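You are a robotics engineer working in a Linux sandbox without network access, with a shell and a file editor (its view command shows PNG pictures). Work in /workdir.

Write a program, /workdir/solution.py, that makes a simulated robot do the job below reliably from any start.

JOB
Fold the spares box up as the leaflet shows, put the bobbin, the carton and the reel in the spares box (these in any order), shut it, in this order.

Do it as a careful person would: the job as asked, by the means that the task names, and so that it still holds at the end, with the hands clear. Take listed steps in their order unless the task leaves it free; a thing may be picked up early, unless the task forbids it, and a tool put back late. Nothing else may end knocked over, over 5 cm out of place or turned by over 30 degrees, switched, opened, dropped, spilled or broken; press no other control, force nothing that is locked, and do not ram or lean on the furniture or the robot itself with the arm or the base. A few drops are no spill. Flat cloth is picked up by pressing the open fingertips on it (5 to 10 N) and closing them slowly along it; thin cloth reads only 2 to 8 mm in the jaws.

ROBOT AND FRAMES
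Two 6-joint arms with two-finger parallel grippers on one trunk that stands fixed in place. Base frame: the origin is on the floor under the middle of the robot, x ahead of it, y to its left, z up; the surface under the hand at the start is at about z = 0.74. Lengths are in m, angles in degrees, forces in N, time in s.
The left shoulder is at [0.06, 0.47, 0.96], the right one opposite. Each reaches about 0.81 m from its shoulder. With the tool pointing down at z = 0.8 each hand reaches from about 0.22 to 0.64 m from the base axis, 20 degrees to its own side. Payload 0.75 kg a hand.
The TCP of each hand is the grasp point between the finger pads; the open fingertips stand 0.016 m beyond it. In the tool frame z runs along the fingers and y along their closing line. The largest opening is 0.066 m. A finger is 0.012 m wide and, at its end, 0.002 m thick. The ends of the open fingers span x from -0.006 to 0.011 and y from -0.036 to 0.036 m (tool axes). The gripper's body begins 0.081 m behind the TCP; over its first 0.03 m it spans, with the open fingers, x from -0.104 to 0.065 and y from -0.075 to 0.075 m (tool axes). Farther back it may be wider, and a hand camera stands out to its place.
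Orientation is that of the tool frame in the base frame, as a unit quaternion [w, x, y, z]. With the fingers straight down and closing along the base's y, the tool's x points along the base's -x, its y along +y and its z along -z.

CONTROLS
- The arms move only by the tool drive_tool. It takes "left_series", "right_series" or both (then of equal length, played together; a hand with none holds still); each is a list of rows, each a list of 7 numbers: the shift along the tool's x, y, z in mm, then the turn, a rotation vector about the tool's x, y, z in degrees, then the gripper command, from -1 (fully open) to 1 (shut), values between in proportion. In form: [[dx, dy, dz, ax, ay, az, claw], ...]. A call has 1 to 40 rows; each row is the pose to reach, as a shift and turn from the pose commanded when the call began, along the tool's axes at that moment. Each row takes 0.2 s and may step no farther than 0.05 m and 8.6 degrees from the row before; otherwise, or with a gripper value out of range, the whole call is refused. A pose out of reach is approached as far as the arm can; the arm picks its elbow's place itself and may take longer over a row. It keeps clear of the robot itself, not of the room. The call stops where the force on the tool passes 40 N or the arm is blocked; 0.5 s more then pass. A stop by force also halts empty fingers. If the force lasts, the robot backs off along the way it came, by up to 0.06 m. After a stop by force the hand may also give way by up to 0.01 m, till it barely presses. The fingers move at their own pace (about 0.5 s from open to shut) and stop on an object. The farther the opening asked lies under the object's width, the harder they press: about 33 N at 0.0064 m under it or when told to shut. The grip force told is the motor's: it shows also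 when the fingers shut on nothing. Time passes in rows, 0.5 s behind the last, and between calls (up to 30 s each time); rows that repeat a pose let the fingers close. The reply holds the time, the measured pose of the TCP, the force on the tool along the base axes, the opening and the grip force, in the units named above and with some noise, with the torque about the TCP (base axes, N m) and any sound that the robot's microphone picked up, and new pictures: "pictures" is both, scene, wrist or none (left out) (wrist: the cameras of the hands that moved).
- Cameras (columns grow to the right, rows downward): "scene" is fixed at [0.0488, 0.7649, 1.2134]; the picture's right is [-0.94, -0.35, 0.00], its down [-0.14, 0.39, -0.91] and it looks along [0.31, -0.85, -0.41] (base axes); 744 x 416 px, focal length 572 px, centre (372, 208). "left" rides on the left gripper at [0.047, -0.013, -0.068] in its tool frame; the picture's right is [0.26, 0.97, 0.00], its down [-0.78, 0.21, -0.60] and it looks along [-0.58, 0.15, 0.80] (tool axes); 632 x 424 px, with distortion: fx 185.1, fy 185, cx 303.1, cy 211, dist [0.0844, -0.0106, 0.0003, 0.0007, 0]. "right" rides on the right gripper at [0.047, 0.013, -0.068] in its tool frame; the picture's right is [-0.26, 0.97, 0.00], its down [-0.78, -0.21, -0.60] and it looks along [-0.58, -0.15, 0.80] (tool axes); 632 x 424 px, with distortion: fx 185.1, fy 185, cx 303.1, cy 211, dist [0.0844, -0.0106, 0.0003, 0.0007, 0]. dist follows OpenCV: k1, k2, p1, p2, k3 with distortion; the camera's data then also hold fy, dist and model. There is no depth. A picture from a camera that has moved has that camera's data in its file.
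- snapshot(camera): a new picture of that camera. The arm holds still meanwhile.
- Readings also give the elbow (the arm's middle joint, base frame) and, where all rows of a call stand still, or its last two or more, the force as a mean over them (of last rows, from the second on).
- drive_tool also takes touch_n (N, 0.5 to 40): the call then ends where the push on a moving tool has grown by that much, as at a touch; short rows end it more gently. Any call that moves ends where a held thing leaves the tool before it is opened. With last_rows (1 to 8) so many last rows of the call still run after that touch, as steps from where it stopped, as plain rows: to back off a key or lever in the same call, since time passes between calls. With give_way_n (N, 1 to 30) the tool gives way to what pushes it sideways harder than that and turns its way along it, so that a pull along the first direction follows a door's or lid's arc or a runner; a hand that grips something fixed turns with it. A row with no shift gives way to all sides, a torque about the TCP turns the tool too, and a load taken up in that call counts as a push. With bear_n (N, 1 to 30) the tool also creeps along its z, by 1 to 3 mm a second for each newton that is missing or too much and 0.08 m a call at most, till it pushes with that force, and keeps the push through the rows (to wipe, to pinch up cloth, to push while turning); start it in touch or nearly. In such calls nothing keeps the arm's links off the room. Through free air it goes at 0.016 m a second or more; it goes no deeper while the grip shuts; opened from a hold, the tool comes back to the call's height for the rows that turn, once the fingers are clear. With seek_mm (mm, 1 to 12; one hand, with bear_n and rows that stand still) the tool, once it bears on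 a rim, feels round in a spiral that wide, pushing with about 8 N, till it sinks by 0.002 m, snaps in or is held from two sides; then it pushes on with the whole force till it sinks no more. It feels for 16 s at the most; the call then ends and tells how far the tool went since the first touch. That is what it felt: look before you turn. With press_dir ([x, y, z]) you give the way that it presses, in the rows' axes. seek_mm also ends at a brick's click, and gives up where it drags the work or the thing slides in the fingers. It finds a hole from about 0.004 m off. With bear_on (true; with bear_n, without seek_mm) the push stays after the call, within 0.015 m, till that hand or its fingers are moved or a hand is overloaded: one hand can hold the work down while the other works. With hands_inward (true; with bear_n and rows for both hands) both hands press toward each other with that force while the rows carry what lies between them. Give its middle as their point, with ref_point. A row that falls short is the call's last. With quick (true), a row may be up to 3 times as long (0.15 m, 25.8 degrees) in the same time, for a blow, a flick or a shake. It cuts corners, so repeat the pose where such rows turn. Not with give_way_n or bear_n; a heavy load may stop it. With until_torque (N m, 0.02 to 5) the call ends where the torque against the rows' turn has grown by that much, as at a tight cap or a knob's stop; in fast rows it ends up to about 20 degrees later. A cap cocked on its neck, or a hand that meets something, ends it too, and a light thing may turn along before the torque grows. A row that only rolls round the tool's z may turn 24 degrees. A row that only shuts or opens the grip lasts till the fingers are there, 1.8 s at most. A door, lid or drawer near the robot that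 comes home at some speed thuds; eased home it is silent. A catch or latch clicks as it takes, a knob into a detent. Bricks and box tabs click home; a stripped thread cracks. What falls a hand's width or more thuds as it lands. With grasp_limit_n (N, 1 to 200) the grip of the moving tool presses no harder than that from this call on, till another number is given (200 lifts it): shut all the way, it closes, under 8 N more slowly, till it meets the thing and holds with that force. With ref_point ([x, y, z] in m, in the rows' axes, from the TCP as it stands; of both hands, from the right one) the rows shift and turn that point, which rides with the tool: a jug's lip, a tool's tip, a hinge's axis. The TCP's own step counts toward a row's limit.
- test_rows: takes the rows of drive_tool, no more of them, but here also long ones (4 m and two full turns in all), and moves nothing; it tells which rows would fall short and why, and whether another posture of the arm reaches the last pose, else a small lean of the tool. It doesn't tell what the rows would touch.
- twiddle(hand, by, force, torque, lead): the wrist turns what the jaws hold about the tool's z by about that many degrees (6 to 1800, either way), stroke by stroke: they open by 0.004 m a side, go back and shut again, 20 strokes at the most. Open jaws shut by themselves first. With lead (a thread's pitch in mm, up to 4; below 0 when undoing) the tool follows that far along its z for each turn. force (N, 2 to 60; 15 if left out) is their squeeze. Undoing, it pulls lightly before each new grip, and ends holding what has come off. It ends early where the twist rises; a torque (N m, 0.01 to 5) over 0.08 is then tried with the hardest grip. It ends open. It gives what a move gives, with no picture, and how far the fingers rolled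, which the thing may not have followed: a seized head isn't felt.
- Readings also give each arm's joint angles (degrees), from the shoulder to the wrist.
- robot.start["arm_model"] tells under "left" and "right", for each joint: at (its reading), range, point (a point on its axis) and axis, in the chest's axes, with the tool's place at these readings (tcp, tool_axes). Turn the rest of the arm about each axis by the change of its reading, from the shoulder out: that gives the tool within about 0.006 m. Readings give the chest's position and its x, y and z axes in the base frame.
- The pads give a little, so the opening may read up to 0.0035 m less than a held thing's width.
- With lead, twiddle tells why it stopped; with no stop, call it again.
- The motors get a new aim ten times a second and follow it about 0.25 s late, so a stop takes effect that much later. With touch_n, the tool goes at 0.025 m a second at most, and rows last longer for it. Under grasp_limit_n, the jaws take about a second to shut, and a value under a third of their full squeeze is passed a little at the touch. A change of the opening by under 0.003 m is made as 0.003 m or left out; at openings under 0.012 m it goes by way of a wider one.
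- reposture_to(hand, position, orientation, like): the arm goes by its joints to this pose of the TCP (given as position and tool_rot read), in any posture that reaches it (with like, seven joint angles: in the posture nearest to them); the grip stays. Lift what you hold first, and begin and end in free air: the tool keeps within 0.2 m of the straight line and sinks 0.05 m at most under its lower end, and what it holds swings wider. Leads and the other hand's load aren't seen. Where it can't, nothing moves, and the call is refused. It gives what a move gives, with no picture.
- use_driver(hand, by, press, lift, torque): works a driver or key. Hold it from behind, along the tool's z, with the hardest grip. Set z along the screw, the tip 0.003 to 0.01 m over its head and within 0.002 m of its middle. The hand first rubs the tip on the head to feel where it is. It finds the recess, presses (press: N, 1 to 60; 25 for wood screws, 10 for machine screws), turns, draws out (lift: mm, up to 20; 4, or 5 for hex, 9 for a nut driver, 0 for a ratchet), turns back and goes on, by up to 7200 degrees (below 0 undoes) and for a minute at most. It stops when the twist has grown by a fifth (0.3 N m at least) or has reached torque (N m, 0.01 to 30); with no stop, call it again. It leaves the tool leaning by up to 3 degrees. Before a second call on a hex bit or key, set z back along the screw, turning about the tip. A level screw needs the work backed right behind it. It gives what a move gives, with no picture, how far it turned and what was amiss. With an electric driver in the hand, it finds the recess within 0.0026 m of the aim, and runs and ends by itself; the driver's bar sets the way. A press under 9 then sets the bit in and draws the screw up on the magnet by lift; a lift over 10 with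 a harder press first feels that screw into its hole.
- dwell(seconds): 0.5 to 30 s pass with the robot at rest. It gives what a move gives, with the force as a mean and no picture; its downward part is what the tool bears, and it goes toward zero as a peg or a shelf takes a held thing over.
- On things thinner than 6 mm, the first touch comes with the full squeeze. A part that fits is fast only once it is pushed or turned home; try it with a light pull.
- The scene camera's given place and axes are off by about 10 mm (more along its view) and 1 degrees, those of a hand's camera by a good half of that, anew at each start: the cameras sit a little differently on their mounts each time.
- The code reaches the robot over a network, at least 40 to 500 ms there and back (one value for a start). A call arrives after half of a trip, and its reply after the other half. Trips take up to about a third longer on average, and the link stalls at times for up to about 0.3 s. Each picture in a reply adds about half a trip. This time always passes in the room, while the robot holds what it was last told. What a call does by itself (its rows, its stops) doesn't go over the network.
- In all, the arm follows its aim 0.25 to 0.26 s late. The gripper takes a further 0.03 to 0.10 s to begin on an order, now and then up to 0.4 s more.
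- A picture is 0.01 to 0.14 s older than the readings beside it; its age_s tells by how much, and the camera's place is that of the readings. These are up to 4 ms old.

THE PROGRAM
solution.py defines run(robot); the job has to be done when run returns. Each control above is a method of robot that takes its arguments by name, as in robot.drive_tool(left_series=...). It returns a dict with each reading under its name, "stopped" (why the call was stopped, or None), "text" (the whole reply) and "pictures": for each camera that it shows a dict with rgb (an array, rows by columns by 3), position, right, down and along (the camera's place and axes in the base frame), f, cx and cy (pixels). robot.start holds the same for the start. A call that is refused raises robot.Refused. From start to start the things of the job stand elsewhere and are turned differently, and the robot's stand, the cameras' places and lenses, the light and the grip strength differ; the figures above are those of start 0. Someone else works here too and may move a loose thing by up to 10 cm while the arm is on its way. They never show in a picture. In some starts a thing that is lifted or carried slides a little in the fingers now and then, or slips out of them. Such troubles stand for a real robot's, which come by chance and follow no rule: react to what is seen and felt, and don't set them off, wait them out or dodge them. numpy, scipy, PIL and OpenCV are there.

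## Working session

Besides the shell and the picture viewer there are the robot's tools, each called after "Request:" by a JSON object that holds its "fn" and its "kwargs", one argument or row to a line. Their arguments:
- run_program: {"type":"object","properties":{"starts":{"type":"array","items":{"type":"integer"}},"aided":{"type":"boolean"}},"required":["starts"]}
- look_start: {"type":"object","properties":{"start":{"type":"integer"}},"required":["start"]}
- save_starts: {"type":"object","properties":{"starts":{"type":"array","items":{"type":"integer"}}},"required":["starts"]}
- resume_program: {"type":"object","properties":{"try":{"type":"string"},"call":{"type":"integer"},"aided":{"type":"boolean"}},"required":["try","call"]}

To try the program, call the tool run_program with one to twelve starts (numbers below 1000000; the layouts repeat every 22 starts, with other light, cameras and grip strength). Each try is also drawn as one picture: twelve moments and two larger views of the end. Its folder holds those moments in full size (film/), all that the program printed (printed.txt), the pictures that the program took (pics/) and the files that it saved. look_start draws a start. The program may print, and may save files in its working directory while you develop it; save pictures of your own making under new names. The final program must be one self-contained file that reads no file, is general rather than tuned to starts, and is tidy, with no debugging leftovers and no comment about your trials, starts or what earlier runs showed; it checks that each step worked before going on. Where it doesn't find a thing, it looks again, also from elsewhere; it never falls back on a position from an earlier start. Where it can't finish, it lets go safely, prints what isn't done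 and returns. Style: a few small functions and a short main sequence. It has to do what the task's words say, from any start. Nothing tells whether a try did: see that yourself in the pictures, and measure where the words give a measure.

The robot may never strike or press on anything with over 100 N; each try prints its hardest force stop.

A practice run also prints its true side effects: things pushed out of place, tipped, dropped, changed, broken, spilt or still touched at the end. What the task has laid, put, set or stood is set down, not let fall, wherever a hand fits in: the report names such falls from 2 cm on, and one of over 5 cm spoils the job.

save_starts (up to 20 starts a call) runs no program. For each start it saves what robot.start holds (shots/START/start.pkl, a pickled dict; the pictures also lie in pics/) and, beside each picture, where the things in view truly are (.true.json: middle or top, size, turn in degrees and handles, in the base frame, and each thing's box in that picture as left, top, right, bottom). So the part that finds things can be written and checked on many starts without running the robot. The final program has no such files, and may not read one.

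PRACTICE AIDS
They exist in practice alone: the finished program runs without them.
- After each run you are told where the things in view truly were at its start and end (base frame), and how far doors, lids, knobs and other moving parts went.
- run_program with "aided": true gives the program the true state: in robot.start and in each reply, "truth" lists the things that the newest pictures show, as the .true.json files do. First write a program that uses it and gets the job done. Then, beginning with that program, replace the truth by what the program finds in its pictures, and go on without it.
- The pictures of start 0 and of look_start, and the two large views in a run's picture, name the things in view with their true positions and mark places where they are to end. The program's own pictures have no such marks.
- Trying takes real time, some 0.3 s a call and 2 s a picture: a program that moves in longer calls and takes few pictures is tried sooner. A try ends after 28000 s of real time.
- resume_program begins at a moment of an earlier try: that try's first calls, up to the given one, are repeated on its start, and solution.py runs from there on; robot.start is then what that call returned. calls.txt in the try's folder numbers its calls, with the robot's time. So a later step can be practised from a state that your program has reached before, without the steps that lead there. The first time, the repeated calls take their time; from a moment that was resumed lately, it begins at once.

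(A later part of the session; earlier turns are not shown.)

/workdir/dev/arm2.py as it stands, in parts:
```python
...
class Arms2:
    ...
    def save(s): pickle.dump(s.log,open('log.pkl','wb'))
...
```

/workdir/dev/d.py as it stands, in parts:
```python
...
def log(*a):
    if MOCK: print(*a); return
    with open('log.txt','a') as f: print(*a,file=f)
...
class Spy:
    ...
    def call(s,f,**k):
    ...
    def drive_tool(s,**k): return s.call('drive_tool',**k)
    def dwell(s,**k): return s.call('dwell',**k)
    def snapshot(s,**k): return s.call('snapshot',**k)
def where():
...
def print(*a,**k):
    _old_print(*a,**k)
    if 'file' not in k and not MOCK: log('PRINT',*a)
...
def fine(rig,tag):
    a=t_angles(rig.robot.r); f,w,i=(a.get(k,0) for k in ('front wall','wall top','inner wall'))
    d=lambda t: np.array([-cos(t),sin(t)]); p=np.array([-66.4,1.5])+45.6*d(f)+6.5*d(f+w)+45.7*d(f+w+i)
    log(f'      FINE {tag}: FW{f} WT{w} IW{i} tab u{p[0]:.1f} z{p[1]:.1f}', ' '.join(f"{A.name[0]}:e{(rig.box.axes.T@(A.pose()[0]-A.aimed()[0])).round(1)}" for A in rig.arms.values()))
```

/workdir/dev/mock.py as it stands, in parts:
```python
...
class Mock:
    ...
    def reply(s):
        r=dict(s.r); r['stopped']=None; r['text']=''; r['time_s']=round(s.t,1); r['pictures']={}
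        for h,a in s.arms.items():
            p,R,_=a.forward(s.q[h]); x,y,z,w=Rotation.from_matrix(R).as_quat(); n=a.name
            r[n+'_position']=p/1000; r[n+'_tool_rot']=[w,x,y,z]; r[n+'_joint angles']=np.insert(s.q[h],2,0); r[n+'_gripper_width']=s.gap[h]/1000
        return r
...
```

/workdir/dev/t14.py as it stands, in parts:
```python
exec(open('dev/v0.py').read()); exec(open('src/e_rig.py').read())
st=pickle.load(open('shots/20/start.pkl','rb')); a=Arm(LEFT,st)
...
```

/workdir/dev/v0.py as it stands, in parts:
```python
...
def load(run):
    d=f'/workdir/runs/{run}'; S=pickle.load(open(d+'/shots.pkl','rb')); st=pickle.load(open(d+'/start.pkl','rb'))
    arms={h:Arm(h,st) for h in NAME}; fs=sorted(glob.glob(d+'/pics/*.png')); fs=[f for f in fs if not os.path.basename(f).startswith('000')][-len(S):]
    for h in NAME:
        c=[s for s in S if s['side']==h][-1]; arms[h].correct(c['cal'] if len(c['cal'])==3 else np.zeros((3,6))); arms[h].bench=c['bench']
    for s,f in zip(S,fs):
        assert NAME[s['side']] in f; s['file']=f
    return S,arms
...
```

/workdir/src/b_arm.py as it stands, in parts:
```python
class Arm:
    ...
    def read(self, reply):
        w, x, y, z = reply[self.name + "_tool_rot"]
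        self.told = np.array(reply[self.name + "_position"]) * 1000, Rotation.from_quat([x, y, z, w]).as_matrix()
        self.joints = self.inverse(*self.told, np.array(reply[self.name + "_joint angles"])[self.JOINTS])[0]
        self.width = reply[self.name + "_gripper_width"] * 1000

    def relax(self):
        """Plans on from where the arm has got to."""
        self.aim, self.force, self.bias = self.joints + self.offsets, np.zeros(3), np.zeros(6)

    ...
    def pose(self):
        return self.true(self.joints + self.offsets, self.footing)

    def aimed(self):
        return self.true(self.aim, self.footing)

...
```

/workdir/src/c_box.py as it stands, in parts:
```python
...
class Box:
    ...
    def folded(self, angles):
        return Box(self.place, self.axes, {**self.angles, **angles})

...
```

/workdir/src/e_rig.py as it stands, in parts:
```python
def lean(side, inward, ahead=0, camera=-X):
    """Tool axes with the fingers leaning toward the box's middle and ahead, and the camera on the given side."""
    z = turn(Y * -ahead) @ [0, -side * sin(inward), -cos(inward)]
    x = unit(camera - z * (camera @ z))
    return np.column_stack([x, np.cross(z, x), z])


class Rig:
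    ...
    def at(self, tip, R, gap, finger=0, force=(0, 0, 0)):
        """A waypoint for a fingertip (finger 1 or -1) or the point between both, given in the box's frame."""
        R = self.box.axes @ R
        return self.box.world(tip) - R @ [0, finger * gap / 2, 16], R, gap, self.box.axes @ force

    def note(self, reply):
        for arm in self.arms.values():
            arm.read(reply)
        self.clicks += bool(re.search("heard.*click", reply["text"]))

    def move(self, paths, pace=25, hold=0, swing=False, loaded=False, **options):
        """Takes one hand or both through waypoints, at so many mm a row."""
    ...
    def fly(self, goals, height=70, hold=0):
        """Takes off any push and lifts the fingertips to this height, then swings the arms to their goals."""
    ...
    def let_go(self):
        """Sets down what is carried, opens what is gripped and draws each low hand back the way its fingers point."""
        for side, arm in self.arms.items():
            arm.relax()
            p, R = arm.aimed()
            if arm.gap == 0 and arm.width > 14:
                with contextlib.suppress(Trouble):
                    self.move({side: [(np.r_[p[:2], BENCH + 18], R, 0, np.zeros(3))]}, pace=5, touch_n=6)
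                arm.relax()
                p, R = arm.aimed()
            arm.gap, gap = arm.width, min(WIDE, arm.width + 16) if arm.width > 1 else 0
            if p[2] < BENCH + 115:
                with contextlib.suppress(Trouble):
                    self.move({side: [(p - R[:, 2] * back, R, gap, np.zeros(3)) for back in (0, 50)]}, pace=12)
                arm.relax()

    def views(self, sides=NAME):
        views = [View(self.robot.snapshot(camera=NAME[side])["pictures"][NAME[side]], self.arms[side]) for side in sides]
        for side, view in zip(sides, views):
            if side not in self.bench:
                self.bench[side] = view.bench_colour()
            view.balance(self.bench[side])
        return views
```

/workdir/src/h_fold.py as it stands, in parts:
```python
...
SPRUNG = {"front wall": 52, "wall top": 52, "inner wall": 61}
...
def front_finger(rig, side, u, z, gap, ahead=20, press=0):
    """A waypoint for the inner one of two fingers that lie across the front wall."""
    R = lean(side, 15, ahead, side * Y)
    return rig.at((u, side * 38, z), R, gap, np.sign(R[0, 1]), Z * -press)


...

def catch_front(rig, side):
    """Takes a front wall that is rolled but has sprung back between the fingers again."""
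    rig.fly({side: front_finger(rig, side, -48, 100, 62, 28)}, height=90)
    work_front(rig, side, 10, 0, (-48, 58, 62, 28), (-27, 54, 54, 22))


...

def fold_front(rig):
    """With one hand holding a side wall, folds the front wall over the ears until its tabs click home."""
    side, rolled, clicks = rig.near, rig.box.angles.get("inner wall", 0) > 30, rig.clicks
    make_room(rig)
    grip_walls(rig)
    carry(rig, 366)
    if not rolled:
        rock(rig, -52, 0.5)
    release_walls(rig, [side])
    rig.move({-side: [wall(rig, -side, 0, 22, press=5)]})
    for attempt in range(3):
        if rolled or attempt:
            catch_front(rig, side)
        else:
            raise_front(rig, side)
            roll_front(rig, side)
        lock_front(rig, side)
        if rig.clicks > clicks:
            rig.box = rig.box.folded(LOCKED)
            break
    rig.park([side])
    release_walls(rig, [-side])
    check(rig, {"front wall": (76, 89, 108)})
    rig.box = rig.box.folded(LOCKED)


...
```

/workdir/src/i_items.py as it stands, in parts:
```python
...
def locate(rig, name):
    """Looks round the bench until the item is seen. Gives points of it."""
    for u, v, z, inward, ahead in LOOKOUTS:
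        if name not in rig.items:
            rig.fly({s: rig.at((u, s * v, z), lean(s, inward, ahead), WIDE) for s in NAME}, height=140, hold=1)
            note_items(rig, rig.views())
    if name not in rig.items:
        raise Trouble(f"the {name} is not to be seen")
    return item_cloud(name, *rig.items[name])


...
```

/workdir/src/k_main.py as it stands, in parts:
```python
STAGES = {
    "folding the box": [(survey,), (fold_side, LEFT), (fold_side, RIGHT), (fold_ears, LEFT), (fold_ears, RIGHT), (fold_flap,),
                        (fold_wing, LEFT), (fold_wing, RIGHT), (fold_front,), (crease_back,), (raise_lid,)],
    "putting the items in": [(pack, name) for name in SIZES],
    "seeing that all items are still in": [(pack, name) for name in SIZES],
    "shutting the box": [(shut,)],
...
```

Request:
{"fn": "resume_program", "kwargs": {
  "try": "048_start30",
  "call": 230,
  "aided": true
}}

```text
start 30: the program ran to its end; ended at 476 s after 45 calls; force stops 0; side effects: spares roll is still touched; spares right side is still touched; picture: runs/049_start30/film.png
truly, at the start (base frame, m): spares box middle [0.314, -0.032, 0.741], turned -78.0 degrees; bobbin middle [0.306, 0.18, 0.749], turned 163.0 degrees; spares box inside top [0.315, -0.032, 0.743], turned -78.0 degrees; carton middle [0.441, 0.169, 0.748], turned 125.0 degrees; reel middle [0.357, -0.287, 0.749], turned -64.0 degrees; spares box right side middle [0.335, -0.129, 0.741], turned to -0.0 degrees (shut 90.0, open 0.0); spares box right front ear middle [0.245, -0.148, 0.741], turned to -0.0 degrees (shut 90.0, open 0.0); spares box left back ear middle [0.379, 0.084, 0.741], turned to 0.0 degrees (shut 90.0, open 0.0); spares box right back ear middle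 [0.421, -0.11, 0.741], turned to 0.0 degrees (shut 90.0, open 0.0); spares box left lid wing middle [0.467, 0.092, 0.741], turned to 0.0 degrees (shut 90.0, open 0.0); spares box front wall middle [0.226, -0.051, 0.741], turned to -0.0 degrees (shut 90.0, open 0.0); spares box left side middle [0.292, 0.065, 0.741], turned to -0.0 degrees (shut 90.0, open 0.0); spares box wall top middle [0.201, -0.056, 0.741], turned to -0.0 degrees (shut 90.0, open 0.0); spares box back wall middle [0.401, -0.013, 0.741], turned to -0.0 degrees (shut 90.0, open 0.0); spares box inner wall middle [0.176, -0.062, 0.741], turned to 0.0 degrees (shut 90.0, open 0.0); spares box right lid wing middle [0.504, -0.081, 0.741], turned to 0.0 degrees (shut 90.0, open 0.0)
truly, at the end (base frame, m): spares box middle [0.368, 0.019, 0.741], turned -91.0 degrees; bobbin middle [0.523, 0.195, 0.749], turned 180.0 degrees; spares box inside top [0.369, 0.018, 0.743], turned -91.0 degrees; carton middle [0.422, 0.196, 0.748], turned 180.0 degrees; reel middle [0.357, -0.287, 0.749], turned -64.0 degrees; spares box wall top middle [0.305, 0.02, 0.787], turned to 85.4 degrees (shut 90.0, open 0.0); spares box right back ear middle [0.429, -0.034, 0.764], turned to 91.1 degrees (shut 90.0, open 0.0); spares box right side middle [0.366, -0.058, 0.764], turned to 90.0 degrees (shut 90.0, open 0.0); spares box inner wall middle [0.308, 0.02, 0.765], turned to 93.7 degrees (shut 90.0, open 0.0); spares box front wall middle [0.301, 0.02, 0.764], turned to 90.6 degrees (shut 90.0, open 0.0); spares box left side middle [0.369, 0.095, 0.764], turned to 89.0 degrees (shut 90.0, open 0.0); spares box back wall middle [0.457, 0.017, 0.742], turned to 0.1 degrees (shut 90.0, open 0.0); spares box left back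 ear middle [0.431, 0.069, 0.764], turned to 91.5 degrees (shut 90.0, open 0.0); spares box right lid wing middle [0.542, -0.054, 0.758], turned to 99.9 degrees (shut 90.0, open 0.0); spares box lid middle [0.541, 0.015, 0.742], turned to -0.1 degrees (shut 90.0, open 0.0); spares box left lid wing middle [0.545, 0.084, 0.758], turned to 99.8 degrees (shut 90.0, open 0.0)
truly, parts that move: spares box right side turns from 90 (shut) to 0 (open) degrees: -0 at the start, -0 to 136.7 on the way, 90 at the end; spares box right front ear turns from 90 (shut) to 0 (open) degrees: -0 at the start, -4.6 to 152 on the way, 90.1 at the end; spares box left back ear turns from 90 (shut) to 0 (open) degrees: 0 at the start, -0.7 to 154.5 on the way, 91.5 at the end; spares box right back ear turns from 90 (shut) to 0 (open) degrees: 0 at the start, -4.6 to 153.7 on the way, 91.1 at the end; spares box left lid wing turns from 90 (shut) to 0 (open) degrees: 0 at the start, 0 to 172 on the way, 99.8 at the end; spares box front wall turns from 90 (shut) to 0 (open) degrees: -0 at the start, -0 to 90.7 on the way, 90.6 at the end; spares box left side turns from 90 (shut) to 0 (open) degrees: -0 at the start, -0.1 to 134.5 on the way, 89 at the end; spares box wall top turns from 90 (shut) to 0 (open) degrees: -0 at the start, -0 to 97.7 on the way, 85.4 at the end
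```

```bash
cd /workdir && grep -a -E "FINE|outside|heard" runs/049_start30/log.txt | cut -c1-150 | tail -26; f=$(ls runs/049_start30/pics/*left.png | tail -7); python3 - $f <<'E'
import sys
from PIL import Image
ims=[Image.open(f).crop((200,60,440,300)).resize((480,480),Image.LANCZOS) for f in sys.argv[1:]]
W=Image.new('RGB',(1920,480))
for i,k in enumerate((0,2,4,6)): W.paste(ims[k],(480*i,0))
W.save('/workdir/v/s.png')
E
```

```text
      FINE (-72, 84, 40): FW81.0 WT5.7 IW4.9 tab u-72.6 z98.7 l:e[-0.1 -1.   2.2] r:e[5.1 1.2 1.5]
      FINE (-29, 52, 56): FW90.7 WT66.6 IW13.3 tab u-14.8 z57.1 l:e[ 4.1 -3.1  4.2] r:e[5.2 1.2 1.4]
      FINE (-27, 46, 46, 20, 3): FW90.6 WT79.1 IW13.4 tab u-13.9 z45.8 l:e[ 1.7 -2.9  2.1] r:e[5.2 1.3 1.4]
      FINE (-30, 26, 42, 10, 4): FW88.8 WT97.7 IW28.3 tab u-23.4 z20.3 l:e[ 3.6 -0.8  2.3] r:e[5.2 1.4 1.5]
      FINE (-40, 11, 32, 0, 4): FW88.9 WT97.5 IW53.0 tab u-37.6 z7.0 l:e[ 5.1 -0.1  1.1] r:e[4.9 1.8 1.4]
outside -63.13341776810745
      FINE (-41, 9, 22, 0): FW88.8 WT96.8 IW61.5 tab u-43.1 z4.4 l:e[0.5 0.1 2.4] r:e[5.2 1.5 1.2]
      FINE (-45, 9, 18, 0): FW88.8 WT84.4 IW79.8 tab u-47.5 z4.2 l:e[ 1.1 -0.3  2.3] r:e[5.5 1.2 1.2]
      FINE (-49, 9, 14, 0): FW88.9 WT75.4 IW94.9 tab u-52.5 z4.0 l:e[ 1.5 -0.3  2.2] r:e[5.5 1.2 1.2]
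      FINE (-52, 9, 11, 0): FW89.4 WT71.0 IW103.5 tab u-55.9 z3.8 l:e[ 1.1 -0.4  2.1] r:e[5.5 1.2 1.3]
      FINE (-49, 9, 14, 0): FW89.3 WT70.7 IW103.8 tab u-55.9 z3.9 l:e[-0.2 -0.3  2. ] r:e[5.5 1.2 1.3]
      FINE (-53, 9, 10, 0): FW89.7 WT70.7 IW106.4 tab u-58.0 z3.7 l:e[ 1.  -0.4  1.7] r:e[5.5 1.1 1.3]
      FINE (-49, 9, 14, 0): FW89.6 WT70.4 IW106.5 tab u-57.8 z3.7 l:e[-0.7 -0.3  1.9] r:e[5.5 1.2 1.3]
      FINE (-55, 9, 8, 0): FW89.9 WT71.3 IW108.8 tab u-60.3 z3.5 l:e[ 1.6 -0.3  1.9] r:e[5.6 1.1 1.3]
      FINE (-47, 9, 16, 0): FW89.6 WT73.8 IW104.9 tab u-59.1 z3.3 l:e[ 0.6 -3.1  5. ] r:e[5.6 1.1 1.3]
      FINE (-43, 70, 30, 0): FW89.6 WT74.7 IW104.1 tab u-59.2 z3.2 l:e[ 1.6  0.3 -3.6] r:e[5.6 1.2 1.3]
      FINE seat: FW89.6 WT76.0 IW102.9 tab u-59.2 z3.0 l:e[-0.4  0.2  0.7] r:e[5.6 1.2 1.3]
      FINE seat: FW89.5 WT76.2 IW102.7 tab u-59.2 z3.0 l:e[-0.6  0.3 -0.2] r:e[5.6 1.2 1.3]
      FINE seat: FW89.5 WT77.9 IW101.0 tab u-59.2 z2.8 l:e[-1.1  1.1 -2.5] r:e[5.6 1.3 1.3]
    heard: click, click
      FINE seat: FW89.5 WT80.8 IW98.1 tab u-59.1 z2.5 l:e[-0.9  1.  -2. ] r:e[5.6 1.3 1.3]
      FINE seat: FW90.5 WT81.3 IW97.7 tab u-59.2 z2.3 l:e[ 0.1  1.1 -1.1] r:e[5.6 1.3 1.3]
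      FINE seat: FW90.6 WT84.9 IW94.1 tab u-59.1 z1.9 l:e[ 0.3  1.1 -0.6] r:e[5.7 1.2 1.2]
```

View /workdir/v/s.png

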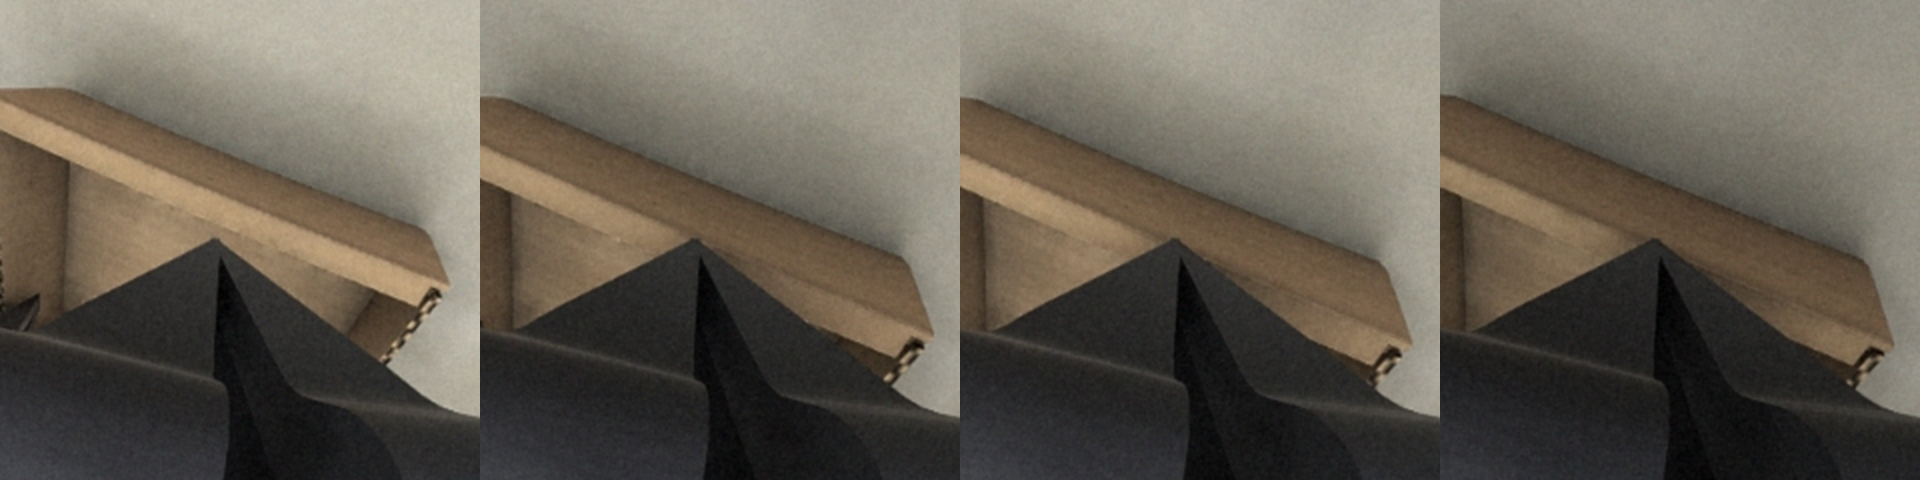

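```bash
cd /workdir && cat > dev/e20.py <<'E'
RESUME=['048_start30','048_start39']
_wf=work_front
def work_front(rig,side,pace,hold,*points):
    _wf(rig,side,pace,hold,*points); fine(rig,str(tuple(round(c) for c in points[-1]))+' w%.1f'%rig.arms[side].width)
def lock_front(rig, side):
    work_front(rig, side, 8, 1, (-27, 46, 46, 20, 3))
    work_front(rig, side, 8, 1, (-27, 36, 45, 15, 4), (-30, 26, 42, 10, 4))
    work_front(rig, side, 8, 1, (-35, 18, 37, 4, 4), (-40, 11, 32, 0, 4))
    rig.box = rig.box.folded(SPRUNG)
    holder = rig.arms[-side]
    outside = -68 + (holder.pose()[0] - holder.aimed()[0]) @ rig.box.axes[:, 0]
    log('outside',outside)
    for gap in (22, 18, 14):
        work_front(rig, side, 8, 3, (outside + gap, 9, gap, 0))
    for gap in (12, 10.5, 9, 7):
        work_front(rig, side, 8, 1, (outside + 16, 9, 16, 0),(outside + 16, 20, 16, 0))
        work_front(rig, side, 8, 2, (outside + gap, 20, gap, 0))
        work_front(rig, side, 3, 2, (outside + gap, 7, gap, 0))
    work_front(rig, side, 25, 0, (outside + 20, 9, 30, 0), (outside + 20, 70, 30, 0))
    raise SystemExit
_run=run
def run(robot):
    try: _run(robot)
    except SystemExit: pass
E
./b dev/d.py dev/e20.py
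```

```text
(no output)
```

Request:
{"fn": "resume_program", "kwargs": {
  "try": "048_start30",
  "call": 230,
  "aided": true
}}

```text
start 30: the program ran to its end; ended at 476 s after 37 calls; force stops 0; side effects: spares right side is still touched; picture: runs/050_start30/film.png
truly, at the start (base frame, m): spares box middle [0.314, -0.032, 0.741], turned -78.0 degrees; bobbin middle [0.306, 0.18, 0.749], turned 163.0 degrees; spares box inside top [0.315, -0.032, 0.743], turned -78.0 degrees; carton middle [0.441, 0.169, 0.748], turned 125.0 degrees; reel middle [0.357, -0.287, 0.749], turned -64.0 degrees; spares box right side middle [0.335, -0.129, 0.741], turned to -0.0 degrees (shut 90.0, open 0.0); spares box right front ear middle [0.245, -0.148, 0.741], turned to -0.0 degrees (shut 90.0, open 0.0); spares box left back ear middle [0.379, 0.084, 0.741], turned to 0.0 degrees (shut 90.0, open 0.0); spares box right back ear middle [0.421, -0.11, 0.741], turned to 0.0 degrees (shut 90.0, open 0.0); spares box left lid wing middle [0.467, 0.092, 0.741], turned to 0.0 degrees (shut 90.0, open 0.0); spares box front wall middle [0.226, -0.051, 0.741], turned to -0.0 degrees (shut 90.0, open 0.0); spares box left side middle [0.292, 0.065, 0.741], turned to -0.0 degrees (shut 90.0, open 0.0); spares box wall top middle [0.201, -0.056, 0.741], turned to -0.0 degrees (shut 90.0, open 0.0); spares box back wall middle [0.401, -0.013, 0.741], turned to -0.0 degrees (shut 90.0, open 0.0); spares box inner wall middle [0.176, -0.062, 0.741], turned to 0.0 degrees (shut 90.0, open 0.0); spares box right lid wing middle [0.504, -0.081, 0.741], turned to 0.0 degrees (shut 90.0, open 0.0)
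truly, at the end (base frame, m): spares box middle [0.365, 0.02, 0.742], turned -91.0 degrees; bobbin middle [0.523, 0.195, 0.749], turned 180.0 degrees; spares box inside top [0.367, 0.02, 0.743], turned -91.0 degrees; carton middle [0.422, 0.196, 0.748], turned 180.0 degrees; spares box right back ear middle [0.427, -0.032, 0.765], turned to 91.1 degrees (shut 90.0, open 0.0); spares box right side middle [0.364, -0.057, 0.765], turned to 89.7 degrees (shut 90.0, open 0.0); spares box wall top middle [0.301, 0.021, 0.787], turned to 80.7 degrees (shut 90.0, open 0.0); spares box front wall middle [0.298, 0.021, 0.764], turned to 89.4 degrees (shut 90.0, open 0.0); spares box left side middle [0.366, 0.097, 0.764], turned to 88.7 degrees (shut 90.0, open 0.0); spares box back wall middle [0.454, 0.018, 0.742], turned to -0.3 degrees (shut 90.0, open 0.0); spares box left back ear middle [0.429, 0.07, 0.765], turned to 91.4 degrees (shut 90.0, open 0.0); spares box right lid wing middle [0.54, -0.052, 0.758], turned to 99.8 degrees (shut 90.0, open 0.0); spares box lid middle [0.538, 0.017, 0.742], turned to 0.0 degrees (shut 90.0, open 0.0); spares box left lid wing middle [0.542, 0.086, 0.758], turned to 99.8 degrees (shut 90.0, open 0.0); spares box lid flap middle [0.607, 0.015, 0.758], turned to 65.8 degrees (shut 90.0, open 0.0); box leaflet middle [0.726, -0.065, 0.873], turned -87.0 degrees
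truly, parts that move: spares box right side turns from 90 (shut) to 0 (open) degrees: -0 at the start, -0 to 92 on the way, 89.7 at the end; spares box right front ear turns from 90 (shut) to 0 (open) degrees: -0 at the start, -0 to 92 on the way, 89.6 at the end; spares box left back ear turns from 90 (shut) to 0 (open) degrees: 0 at the start, 0 to 91.6 on the way, 91.4 at the end; spares box right back ear turns from 90 (shut) to 0 (open) degrees: 0 at the start, 0 to 91.2 on the way, 91.1 at the end; spares box left lid wing turns from 90 (shut) to 0 (open) degrees: 0 at the start, 0 to 99.9 on the way, 99.8 at the end; spares box front wall turns from 90 (shut) to 0 (open) degrees: -0 at the start, -0 to 90.7 on the way, 89.4 at the end; spares box left side turns from 90 (shut) to 0 (open) degrees: -0 at the start, -0 to 90.3 on the way, 88.7 at the end; spares box wall top turns from 90 (shut) to 0 (open) degrees: -0 at the start, -0 to 80.7 on the way, 80.7 at the end
```

```bash
cd /workdir && grep -a -E "FINE|outside|heard|stopped" runs/050_start30/log.txt | sed -E 's/ r:e.*//; s/^ +//' | cut -c1-130 | tail -20
```

```text
outside -63.83377022332337
FINE (-42, 9, 22, 0) w23.7: FW89.2 WT0 IW0 tab u-67.8 z99.3 l:e[1.3 0.1 2. ]
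FINE (-46, 9, 18, 0) w20.1: FW89.1 WT0 IW0 tab u-67.9 z99.3 l:e[ 1.8 -0.3  1.8]
FINE (-50, 9, 14, 0) w15.4: FW88.9 WT0 IW0 tab u-68.3 z99.3 l:e[ 1.2 -0.3  1.7]
FINE (-48, 20, 16, 0) w15.4: FW88.9 WT0 IW0 tab u-68.3 z99.3 l:e[ 0.2  2.1 -4.3]
256 t458 work_front<work_front l:e[-1 2 -4]F[1 0 1]w12.0 box[3 3 -1]  stopped in row 3 (left hand): the held thing left the tool; 
FINE (-52, 20, 12, 0) w12.0: FW89.5 WT0 IW0 tab u-67.3 z99.3 l:e[-1.2  2.3 -4.1]
FINE (-52, 7, 12, 0) w12.4: FW89.5 WT0 IW0 tab u-67.3 z99.3 l:e[-1.4 -1.   2.5]
FINE (-48, 20, 16, 0) w16.3: FW89.4 WT0 IW0 tab u-67.4 z99.3 l:e[-2.6  2.3 -2.6]
FINE (-53, 20, 10, 0) w11.2: FW89.6 WT0 IW0 tab u-67.1 z99.3 l:e[-1.5  2.9 -2.8]
FINE (-53, 7, 10, 0) w11.5: FW89.6 WT0 IW0 tab u-67.1 z99.3 l:e[-1.1  0.2  4.1]
FINE (-48, 20, 16, 0) w15.6: FW89.5 WT0 IW0 tab u-67.3 z99.3 l:e[-1.1  0.9 -3.2]
262 t468 work_front<work_front l:e[-1 1 -3]F[-1 1 0]w8.3 box[3 3 -1]  stopped in row 3 (left hand): the held thing left the tool; 
FINE (-55, 20, 9, 0) w8.3: FW89.8 WT0 IW0 tab u-66.7 z99.3 l:e[-1.2  1.3 -2.6]
heard: click, click
FINE (-55, 7, 9, 0) w9.5: FW89.6 WT0 IW0 tab u-67.1 z99.3 l:e[-1.3 -0.7  2.2]
FINE (-48, 20, 16, 0) w16.3: FW89.4 WT0 IW0 tab u-67.4 z99.3 l:e[-0.6  0.1 -2.5]
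FINE (-57, 20, 7, 0) w8.5: FW89.6 WT0 IW0 tab u-67.1 z99.3 l:e[-0.8  1.2 -1.6]
FINE (-57, 7, 7, 0) w8.5: FW89.7 WT0 IW0 tab u-66.9 z99.3 l:e[-0.6 -1.5 10. ]
FINE (-44, 70, 30, 0) w30.0: FW89.4 WT0 IW0 tab u-67.4 z99.3 l:e[-0.3 -1.5 -0.5]
```

```bash
cd /workdir && python3 - <<'E'
s=open('dev/e20.py').read()
a=s.index("    for gap in (12, 10.5"); b=s.index("    work_front(rig, side, 25, 0")
s=s[:a]+'''    clicks=rig.clicks
    for gap in (11, 9.5, 8, 6.5):
        work_front(rig, side, 8, 1, (outside + 16, 9, 16, 0),(outside + 16, 32, 16, 0))
        work_front(rig, side, 8, 2, (outside + gap, 32, gap, 0))
        for z in (24,16,7): work_front(rig, side, 3, 0, (outside + gap, z, gap, 0))
        if rig.clicks>clicks: break
'''+s[b:]
s=s.replace("    work_front(rig, side, 8, 1, (-27, 46, 46, 20, 3))","    rig.views()\n    work_front(rig, side, 8, 1, (-27, 46, 46, 20, 3))")
open('dev/e20.py','w').write(s)
E
./b dev/d.py dev/e20.py
```

```text
(no output)
```

Request:
{"fn": "resume_program", "kwargs": {
  "try": "048_start39",
  "call": 232,
  "aided": true
}}

```text
start 39: the program ran to its end; ended at 539 s after 38 calls; force stops 0; side effects: spares left side is still touched; picture: runs/051_start39/film.png
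truly, at the start (base frame, m): spares box middle [0.317, -0.06, 0.741], turned -95.0 degrees; bobbin middle [0.404, 0.136, 0.749], turned 82.0 degrees; spares box inside top [0.319, -0.06, 0.743], turned -95.0 degrees; carton middle [0.544, 0.082, 0.748], turned 99.0 degrees; reel middle [0.48, -0.226, 0.749], turned 0.0 degrees; spares box left side middle [0.326, 0.039, 0.741], turned to -0.0 degrees (shut 90.0, open 0.0); spares box left back ear middle [0.415, 0.031, 0.741], turned to 0.0 degrees (shut 90.0, open 0.0); spares box left front ear middle [0.235, 0.048, 0.741], turned to -0.0 degrees (shut 90.0, open 0.0); spares box right back ear middle [0.396, -0.166, 0.741], turned to 0.0 degrees (shut 90.0, open 0.0); spares box right side middle [0.308, -0.158, 0.741], turned to -0.0 degrees (shut 90.0, open 0.0); spares box back wall middle [0.406, -0.068, 0.741], turned to -0.0 degrees (shut 90.0, open 0.0); spares box right lid wing middle [0.484, -0.165, 0.741], turned to 0.0 degrees (shut 90.0, open 0.0); spares box left lid wing middle [0.501, 0.012, 0.741], turned to 0.0 degrees (shut 90.0, open 0.0); spares box front wall middle [0.228, -0.051, 0.741], turned to -0.0 degrees (shut 90.0, open 0.0); spares box right front ear middle [0.216, -0.15, 0.741], turned to -0.0 degrees (shut 90.0, open 0.0); spares box wall top middle [0.202, -0.049, 0.741], turned to -0.0 degrees (shut 90.0, open 0.0)
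truly, at the end (base frame, m): spares box middle [0.369, -0.035, 0.742], turned -90.0 degrees; bobbin middle [0.404, 0.136, 0.749], turned 82.0 degrees; spares box inside top [0.371, -0.035, 0.744], turned -90.0 degrees; carton middle [0.493, 0.146, 0.748], turned 178.0 degrees; reel middle [0.48, -0.226, 0.749], turned 0.0 degrees; spares box left side middle [0.369, 0.041, 0.764], turned to 90.8 degrees (shut 90.0, open 0.0); spares box left back ear middle [0.431, 0.016, 0.764], turned to 91.8 degrees (shut 90.0, open 0.0); spares box wall top middle [0.305, -0.035, 0.788], turned to 79.1 degrees (shut 90.0, open 0.0); spares box right front ear middle [0.306, -0.083, 0.766], turned to 89.6 degrees (shut 90.0, open 0.0); spares box inner wall middle [0.309, -0.035, 0.766], turned to 99.8 degrees (shut 90.0, open 0.0); spares box front wall middle [0.302, -0.035, 0.765], turned to 89.5 degrees (shut 90.0, open 0.0); spares box right side middle [0.369, -0.112, 0.765], turned to 88.7 degrees (shut 90.0, open 0.0); spares box back wall middle [0.458, -0.035, 0.742], turned to 0.0 degrees (shut 90.0, open 0.0); spares box right back ear middle [0.431, -0.086, 0.765], turned to 92.1 degrees (shut 90.0, open 0.0); spares box left lid wing middle [0.545, 0.035, 0.758], turned to 99.5 degrees (shut 90.0, open 0.0); spares box lid middle [0.542, -0.035, 0.742], turned to -0.0 degrees (shut 90.0, open 0.0)
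truly, parts that move: spares box left side turns from 90 (shut) to 0 (open) degrees: -0 at the start, -0 to 136.9 on the way, 90.8 at the end; spares box left back ear turns from 90 (shut) to 0 (open) degrees: 0 at the start, -5.1 to 154.7 on the way, 91.8 at the end; spares box left front ear turns from 90 (shut) to 0 (open) degrees: -0 at the start, -5.1 to 154.3 on the way, 89.6 at the end; spares box right back ear turns from 90 (shut) to 0 (open) degrees: 0 at the start, -0.1 to 155.6 on the way, 92.1 at the end; spares box right side turns from 90 (shut) to 0 (open) degrees: -0 at the start, -0 to 133.4 on the way, 88.7 at the end; spares box back wall turns from 90 (shut) to 0 (open) degrees: -0 at the start, -1 to 4.1 on the way, 0 at the end; spares box right lid wing turns from 90 (shut) to 0 (open) degrees: 0 at the start, 0 to 172 on the way, 100.5 at the end; spares box left lid wing turns from 90 (shut) to 0 (open) degrees: 0 at the start, 0 to 172 on the way, 99.5 at the end
```

```bash
cd /workdir && grep -a -E "FINE|outside|heard|stopped" runs/051_start39/log.txt | sed -E 's/ l:e\[[^]]*\] r:e/ r:e/; s/^ +//' | cut -c1-130 | tail -24
```

```text
FINE (-72, 84, 40) w39.9: FW81.4 WT5.8 IW5.0 tab u-71.8 z98.7 r:e[0.3 0.6 2. ]
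FINE (-29, 52, 56) w56.2: FW90.7 WT64.2 IW14.5 tab u-15.0 z58.3 r:e[3.  1.7 4. ]
FINE (-27, 46, 46, 20, 3) w46.2: FW90.6 WT78.3 IW12.7 tab u-13.9 z47.1 r:e[1.2 1.9 2.2]
FINE (-30, 26, 42, 10, 4) w42.6: FW90.6 WT98.5 IW23.4 tab u-21.0 z21.5 r:e[5.4 0.4 2.4]
FINE (-40, 11, 32, 0, 4) w31.9: FW90.5 WT98.1 IW51.6 tab u-36.9 z6.5 r:e[ 6.3 -0.7  1.4]
outside -62.327230502114844
FINE (-40, 9, 22, 0) w23.9: FW90.4 WT97.4 IW58.3 tab u-41.1 z4.4 r:e[ 1.1 -0.4  2.9]
FINE (-44, 9, 18, 0) w22.4: FW89.2 WT95.4 IW62.9 tab u-43.1 z4.4 r:e[ 2.2 -0.2  2.7]
FINE (-48, 9, 14, 0) w19.2: FW88.5 WT85.6 IW78.2 tab u-47.2 z4.2 r:e[ 2.2 -0.4  2.7]
FINE (-46, 32, 16, 0) w17.3: FW88.6 WT78.9 IW88.9 tab u-50.4 z4.1 r:e[ 0.2 -3.4 -7.2]
FINE (-51, 32, 11, 0) w11.2: FW89.6 WT70.6 IW106.1 tab u-57.7 z3.7 r:e[-0.1 -3.2 -5.7]
FINE (-51, 24, 11, 0) w11.2: FW89.6 WT70.8 IW105.7 tab u-57.5 z3.7 r:e[-1.7 -2.3 -1.9]
FINE (-51, 16, 11, 0) w11.2: FW89.6 WT70.8 IW105.8 tab u-57.6 z3.7 r:e[-2.2 -3.4 -1.5]
FINE (-51, 7, 11, 0) w11.8: FW89.6 WT70.8 IW105.7 tab u-57.5 z3.7 r:e[-1.8 -1.7  1.8]
FINE (-46, 32, 16, 0) w15.8: FW89.5 WT70.4 IW105.9 tab u-57.3 z3.8 r:e[-1.1 -1.3 -2.4]
FINE (-53, 32, 10, 0) w9.1: FW89.8 WT69.9 IW108.3 tab u-58.9 z3.7 r:e[ 0.3 -1.6 -1.4]
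266 t532 work_front<work_front r:e[0 -2 7]F[-1 -1 0]w8.4 box[6 -3 1] tilt3 IW=110 stopped in row 1 (right hand): the held thing le
FINE (-53, 24, 10, 0) w8.4: FW90.0 WT69.9 IW110.2 tab u-60.4 z3.6 r:e[-0.9 -0.   1.1]
FINE (-53, 16, 10, 0) w8.4: FW90.0 WT70.2 IW109.9 tab u-60.4 z3.6 r:e[-0.6  0.4  8. ]
heard: click, click
FINE (-53, 7, 10, 0) w8.7: FW90.5 WT79.5 IW100.9 tab u-60.3 z2.5 r:e[-0.   2.5 13.7]
FINE (-42, 70, 30, 0) w29.8: FW89.5 WT79.1 IW99.8 tab u-59.2 z2.7 r:e[-0.6  1.6 -0.9]
```

```bash
cd /workdir && ls runs/048_start30/film; python3 - <<'E'
import pickle,numpy as np
np.set_printoptions(precision=0,suppress=True)
for run,ns in (('048_start30',(246,247,265,266)),('048_start39',(248,249,268,269))):
    for s in pickle.load(open(f'/workdir/runs/{run}/servo.pkl','rb')):
        if s['n'] in ns: print(run,s['n'],s['tag'],s['q'],s['aim'])
E
```

```text
00_0s.png
01_41s.png
02_64s.png
03_92s.png
04_115s.png
05_154s.png
06_202s.png
07_260s.png
08_330s.png
09_432s.png
10_534s.png
11_652s.png
048_start30 246 fly<roll_front [ 69.  15. 109.  -8.  37. -17.] [ 69.  15. 110.  -8.  37. -17.]
048_start30 247 work_front<roll_front [ 69.  21. 112. -27.  27.  -2.] [ 68.  21. 112. -26.  27.  -3.]
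048_start30 265 fly<catch_front [ 70.  21. 113. -45.  28.  14.] [ 70.  21. 113. -44.  28.  13.]
048_start30 266 work_front<catch_front [ 70.  25. 114. -53.  24.  23.] [ 64.  28. 110. -32.  22.  -0.]
048_start39 248 fly<roll_front [ 67.  13. 112. -10.  37. -21.] [ 68.  13. 112.  -9.  37. -21.]
048_start39 249 work_front<roll_front [ 68.  19. 115. -29.  27.  -6.] [ 67.  19. 115. -28.  27.  -6.]
048_start39 268 fly<catch_front [ 69.  19. 116. -47.  28.  11.] [ 69.  19. 116. -47.  28.  10.]
048_start39 269 work_front<catch_front [ 63.  26. 112. -35.  22.  -3.] [ 63.  26. 112. -35.  22.  -3.]
```

View /workdir/runs/048_start30/film.png

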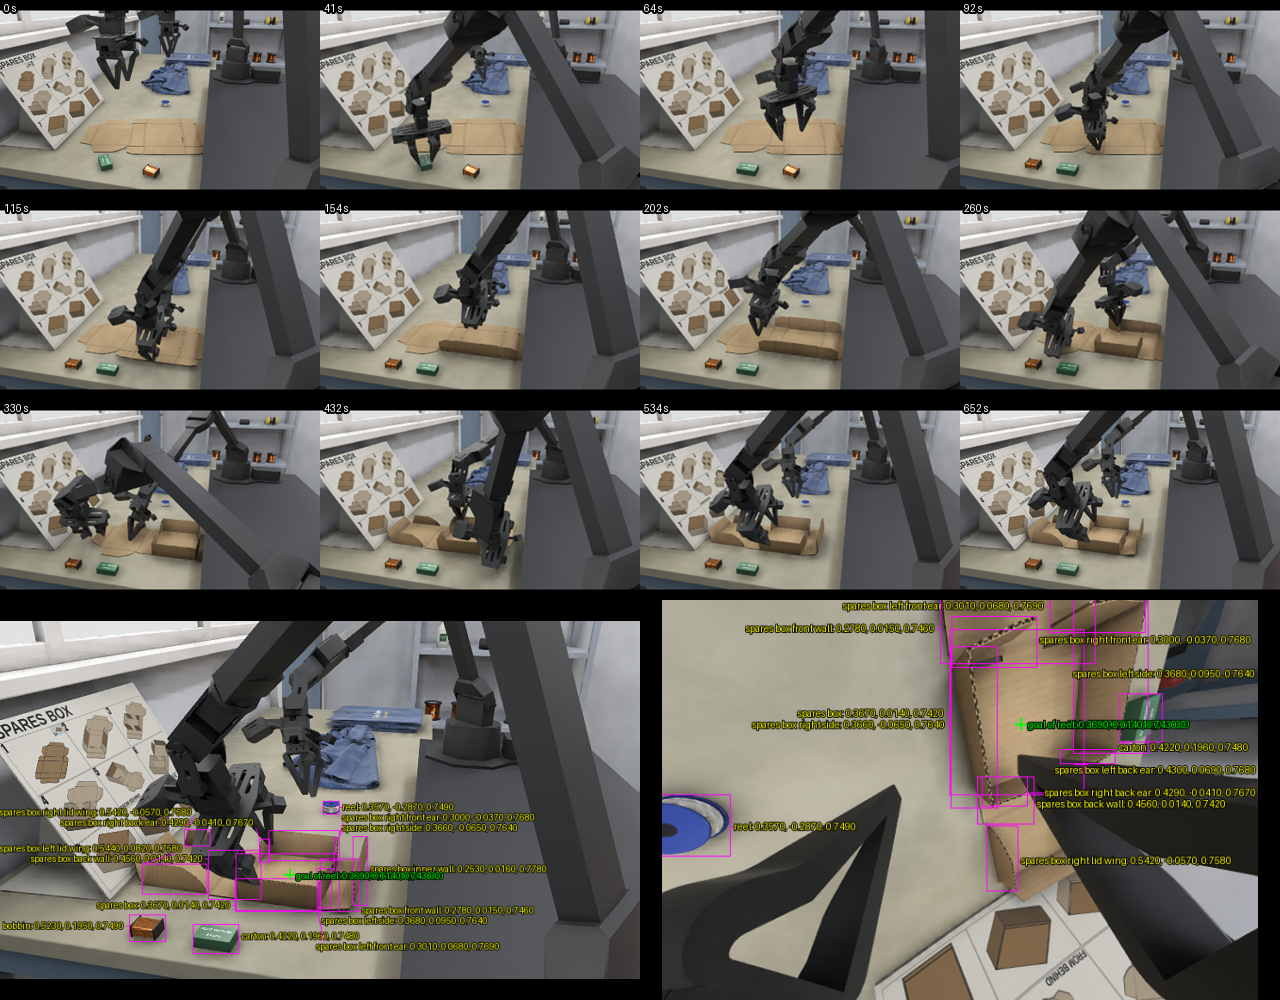

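```bash
cd /workdir && python3 - <<'E'
def sub(p,a,b,n=1):
    s=open(p).read(); assert s.count(a)>=1,(p,a); open(p,'w').write(s.replace(a,b) if n==0 else s.replace(a,b,n))
s=open('src/h_fold.py').read()
sub('src/h_fold.py',s[s.index('def catch_front'):s.index('def fold_front')],'''def front_face(rig, side):
    """Where the upright front wall's outer face is, now that the box has been pushed against the hand that holds it."""
    holder = rig.arms[-side]
    return -68 + (holder.pose()[0] - holder.aimed()[0]) @ rig.box.axes[:, 0]


def catch_front(rig, side):
    """Takes a front wall that is rolled but has sprung back between the fingers again."""
    u = front_face(rig, side) + 25
    rig.fly({side: front_finger(rig, side, u, 100, 64, 22)}, height=90)
    work_front(rig, side, 10, 0, (u, 58, 64, 22), (-27, 54, 54))


def lock_front(rig, side):
    """Folds the inner wall down, squeezes it and drags its tabs into their slots, then presses them home."""
    work_front(rig, side, 8, 1, (-27, 46, 46, 20, 3))
    work_front(rig, side, 8, 1, (-27, 36, 45, 15, 4), (-30, 26, 42, 10, 4))
    work_front(rig, side, 8, 1, (-35, 18, 37, 4, 4), (-40, 11, 32, 0, 4))
    rig.box, outside, clicks = rig.box.folded(SPRUNG), front_face(rig, side), rig.clicks
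    for gap in (22, 18, 14, 11):
        work_front(rig, side, 8, 3, (outside + gap, 9, gap, 0))
    for gap in (9, 8, 6.5):
        work_front(rig, side, 8, 1, (outside + 15, 9, 15, 0), (outside + 15, 27, 15, 0))
        work_front(rig, side, 8, 3, (outside + gap, 27, gap, 0))
        work_front(rig, side, 3, 1, (outside + gap, 8, gap, 0))
        if rig.clicks > clicks:
            break
    work_front(rig, side, 25, 0, (outside + 20, 14, 30, 0), (outside + 20, 70, 30, 0))
    seat = [rig.at((outside + 9, side * 20, z), lean(side, 20), 0, force=(press / 8, 0, -press))
            for z, press in ((75, 0), (53, 0), (50, 6), (48, 16))]
    rig.fly({side: seat[0]})
    rig.move({side: seat[1:]}, hold=2)


''')
sub('src/e_rig.py','''                arm.relax()

    def views''','''                arm.relax()
            self.anchor(arm)

    def anchor(self, arm):
        """Tells an arm its pose outright: after a row that fell short, it is not known what further rows would start from."""
        p, R = arm.command
        with contextlib.suppress(self.robot.Refused):
            self.note(self.robot.reposture_to(hand=arm.name, position=(p / 1000).tolist(), like=np.insert(arm.joints, 2, 0).tolist(),
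                                              orientation=np.roll(Rotation.from_matrix(R).as_quat(), 1).tolist()))

    def views''')
sub('dev/d.py','''    def snapshot(s,**k)''','''    def reposture_to(s,**k):
        try: return s.call('reposture_to',**k)
        except s.Refused as e: log('refused',e); raise
    def snapshot(s,**k)''')
sub('dev/mock.py','''    def dwell(''','''    def reposture_to(s,**k): s.rep=''; return s.reply()
    def dwell(''')
E
cat > dev/e20.py <<'E'
RESUME=['048_start30','048_start39']
_lf=lock_front; _n=[0]
def lock_front(rig, side):
    _n[0]+=1
    rig.views()
    if _n[0]>2: return _lf(rig,side)
    work_front(rig, side, 8, 1, (-27, 46, 46, 20, 3))
    work_front(rig, side, 8, 1, (-27, 36, 45, 15, 4), (-30, 26, 42, 10, 4))
    work_front(rig, side, 8, 1, (-35, 18, 37, 4, 4), (-40, 11, 32, 0, 4))
    rig.box=rig.box.folded(SPRUNG)
    work_front(rig, side, 8, 1, (-42, 9, 22, 0))
    work_front(rig, side, 25, 0, (-42, 14, 30, 0), (-42, 70, 30, 0),(-30,85,0,0))
    rig.views()
    if _n[0]==2:
        rig.fly({side: front_finger(rig, side, -60, 110, 62, 28)}, height=90)
        work_front(rig, side, 10, 0, (-100, 105, 62, 28),(-170, 100, 62, 28),(-170, 60, 62, 28))
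def crease_back(rig): raise SystemExit
STAGES['folding the box'][9]=(crease_back,)
_run=run
def run(robot):
    try: _run(robot)
    except SystemExit: pass
E
./b dev/d.py dev/e20.py
```

```text
(no output)
```

Request:
{"fn": "resume_program", "kwargs": {
  "try": "048_start30",
  "call": 230,
  "aided": true
}}

```text
start 30: the program ran to its end; ended at 1414 s after 644 calls; force stops 1, the hardest at 40 N; side effects: none; picture: runs/052_start30/film.png
truly, at the start (base frame, m): spares box middle [0.314, -0.032, 0.741], turned -78.0 degrees; bobbin middle [0.306, 0.18, 0.749], turned 163.0 degrees; spares box inside top [0.315, -0.032, 0.743], turned -78.0 degrees; carton middle [0.441, 0.169, 0.748], turned 125.0 degrees; reel middle [0.357, -0.287, 0.749], turned -64.0 degrees; spares box right side middle [0.335, -0.129, 0.741], turned to -0.0 degrees (shut 90.0, open 0.0); spares box right front ear middle [0.245, -0.148, 0.741], turned to -0.0 degrees (shut 90.0, open 0.0); spares box left back ear middle [0.379, 0.084, 0.741], turned to 0.0 degrees (shut 90.0, open 0.0); spares box right back ear middle [0.421, -0.11, 0.741], turned to 0.0 degrees (shut 90.0, open 0.0); spares box left lid wing middle [0.467, 0.092, 0.741], turned to 0.0 degrees (shut 90.0, open 0.0); spares box front wall middle [0.226, -0.051, 0.741], turned to -0.0 degrees (shut 90.0, open 0.0); spares box left side middle [0.292, 0.065, 0.741], turned to -0.0 degrees (shut 90.0, open 0.0); spares box wall top middle [0.201, -0.056, 0.741], turned to -0.0 degrees (shut 90.0, open 0.0); spares box back wall middle [0.401, -0.013, 0.741], turned to -0.0 degrees (shut 90.0, open 0.0); spares box inner wall middle [0.176, -0.062, 0.741], turned to 0.0 degrees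 (shut 90.0, open 0.0); spares box right lid wing middle [0.504, -0.081, 0.741], turned to 0.0 degrees (shut 90.0, open 0.0)
truly, at the end (base frame, m): spares box middle [0.366, 0.017, 0.741], turned -91.0 degrees; bobbin middle [0.523, 0.195, 0.749], turned 180.0 degrees; spares box inside top [0.368, 0.017, 0.743], turned -91.0 degrees; carton middle [0.422, 0.196, 0.748], turned 180.0 degrees; reel middle [0.357, -0.287, 0.749], turned -64.0 degrees; spares box right side middle [0.365, -0.063, 0.764], turned to 81.6 degrees (shut 90.0, open 0.0); spares box left side middle [0.367, 0.097, 0.764], turned to 80.2 degrees (shut 90.0, open 0.0); spares box right back ear middle [0.429, -0.038, 0.767], turned to 90.4 degrees (shut 90.0, open 0.0); spares box left back ear middle [0.43, 0.071, 0.768], turned to 90.6 degrees (shut 90.0, open 0.0); spares box right front ear middle [0.299, -0.034, 0.768], turned to 82.7 degrees (shut 90.0, open 0.0); spares box left front ear middle [0.297, 0.071, 0.768], turned to 76.3 degrees (shut 90.0, open 0.0); spares box back wall middle [0.456, 0.016, 0.742], turned to 0.1 degrees (shut 90.0, open 0.0); spares box inner wall middle [0.25, 0.018, 0.779], turned to 25.3 degrees (shut 90.0, open 0.0); spares box front wall middle [0.278, 0.018, 0.746], turned to 12.7 degrees (shut 90.0, open 0.0); spares box right lid wing middle [0.541, -0.055, 0.758], turned to 99.1 degrees (shut 90.0, open 0.0); spares box left lid wing middle [0.543, 0.084, 0.758], turned to 99.1 degrees (shut 90.0, open 0.0)
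truly, parts that move: spares box right side turns from 90 (shut) to 0 (open) degrees: -0 at the start, -0 to 92 on the way, 81.6 at the end; spares box right front ear turns from 90 (shut) to 0 (open) degrees: -0 at the start, -0 to 92.1 on the way, 82.7 at the end; spares box left back ear turns from 90 (shut) to 0 (open) degrees: 0 at the start, 0 to 91.6 on the way, 90.6 at the end; spares box right back ear turns from 90 (shut) to 0 (open) degrees: 0 at the start, 0 to 91.2 on the way, 90.4 at the end; spares box left lid wing turns from 90 (shut) to 0 (open) degrees: 0 at the start, 0 to 99.9 on the way, 99.1 at the end; spares box front wall turns from 90 (shut) to 0 (open) degrees: -0 at the start, -0.1 to 90.7 on the way, 12.7 at the end; spares box left side turns from 90 (shut) to 0 (open) degrees: -0 at the start, -0 to 92 on the way, 80.2 at the end; spares box wall top turns from 90 (shut) to 0 (open) degrees: -0 at the start, -0 to 107.1 on the way, 46.8 at the end
Went wrong: fold_front: a pose is out of reach
Went wrong: fold_front: stopped in row 3 (left hand): the force on the tool passed its limit at 40 N (the readings are from after the stop); the commanded pose is now the measured one
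Went wrong: fold_front: the front wall stands at 14 degrees
Went wrong: fold_front: the front wall stands at 10 degrees
Went wrong: fold_front: the front wall stands at 12 degrees
Went wrong: fold_front: the front wall stands at 14 degrees
Went wrong: fold_front: the front wall stands at 12 degrees
Went wrong: fold_front: the front wall stands at 12 degrees
Not done: folding the box, putting the items in, seeing that all items are still in, shutting the box (fold_front: the front wall stands at 12 degrees)
```

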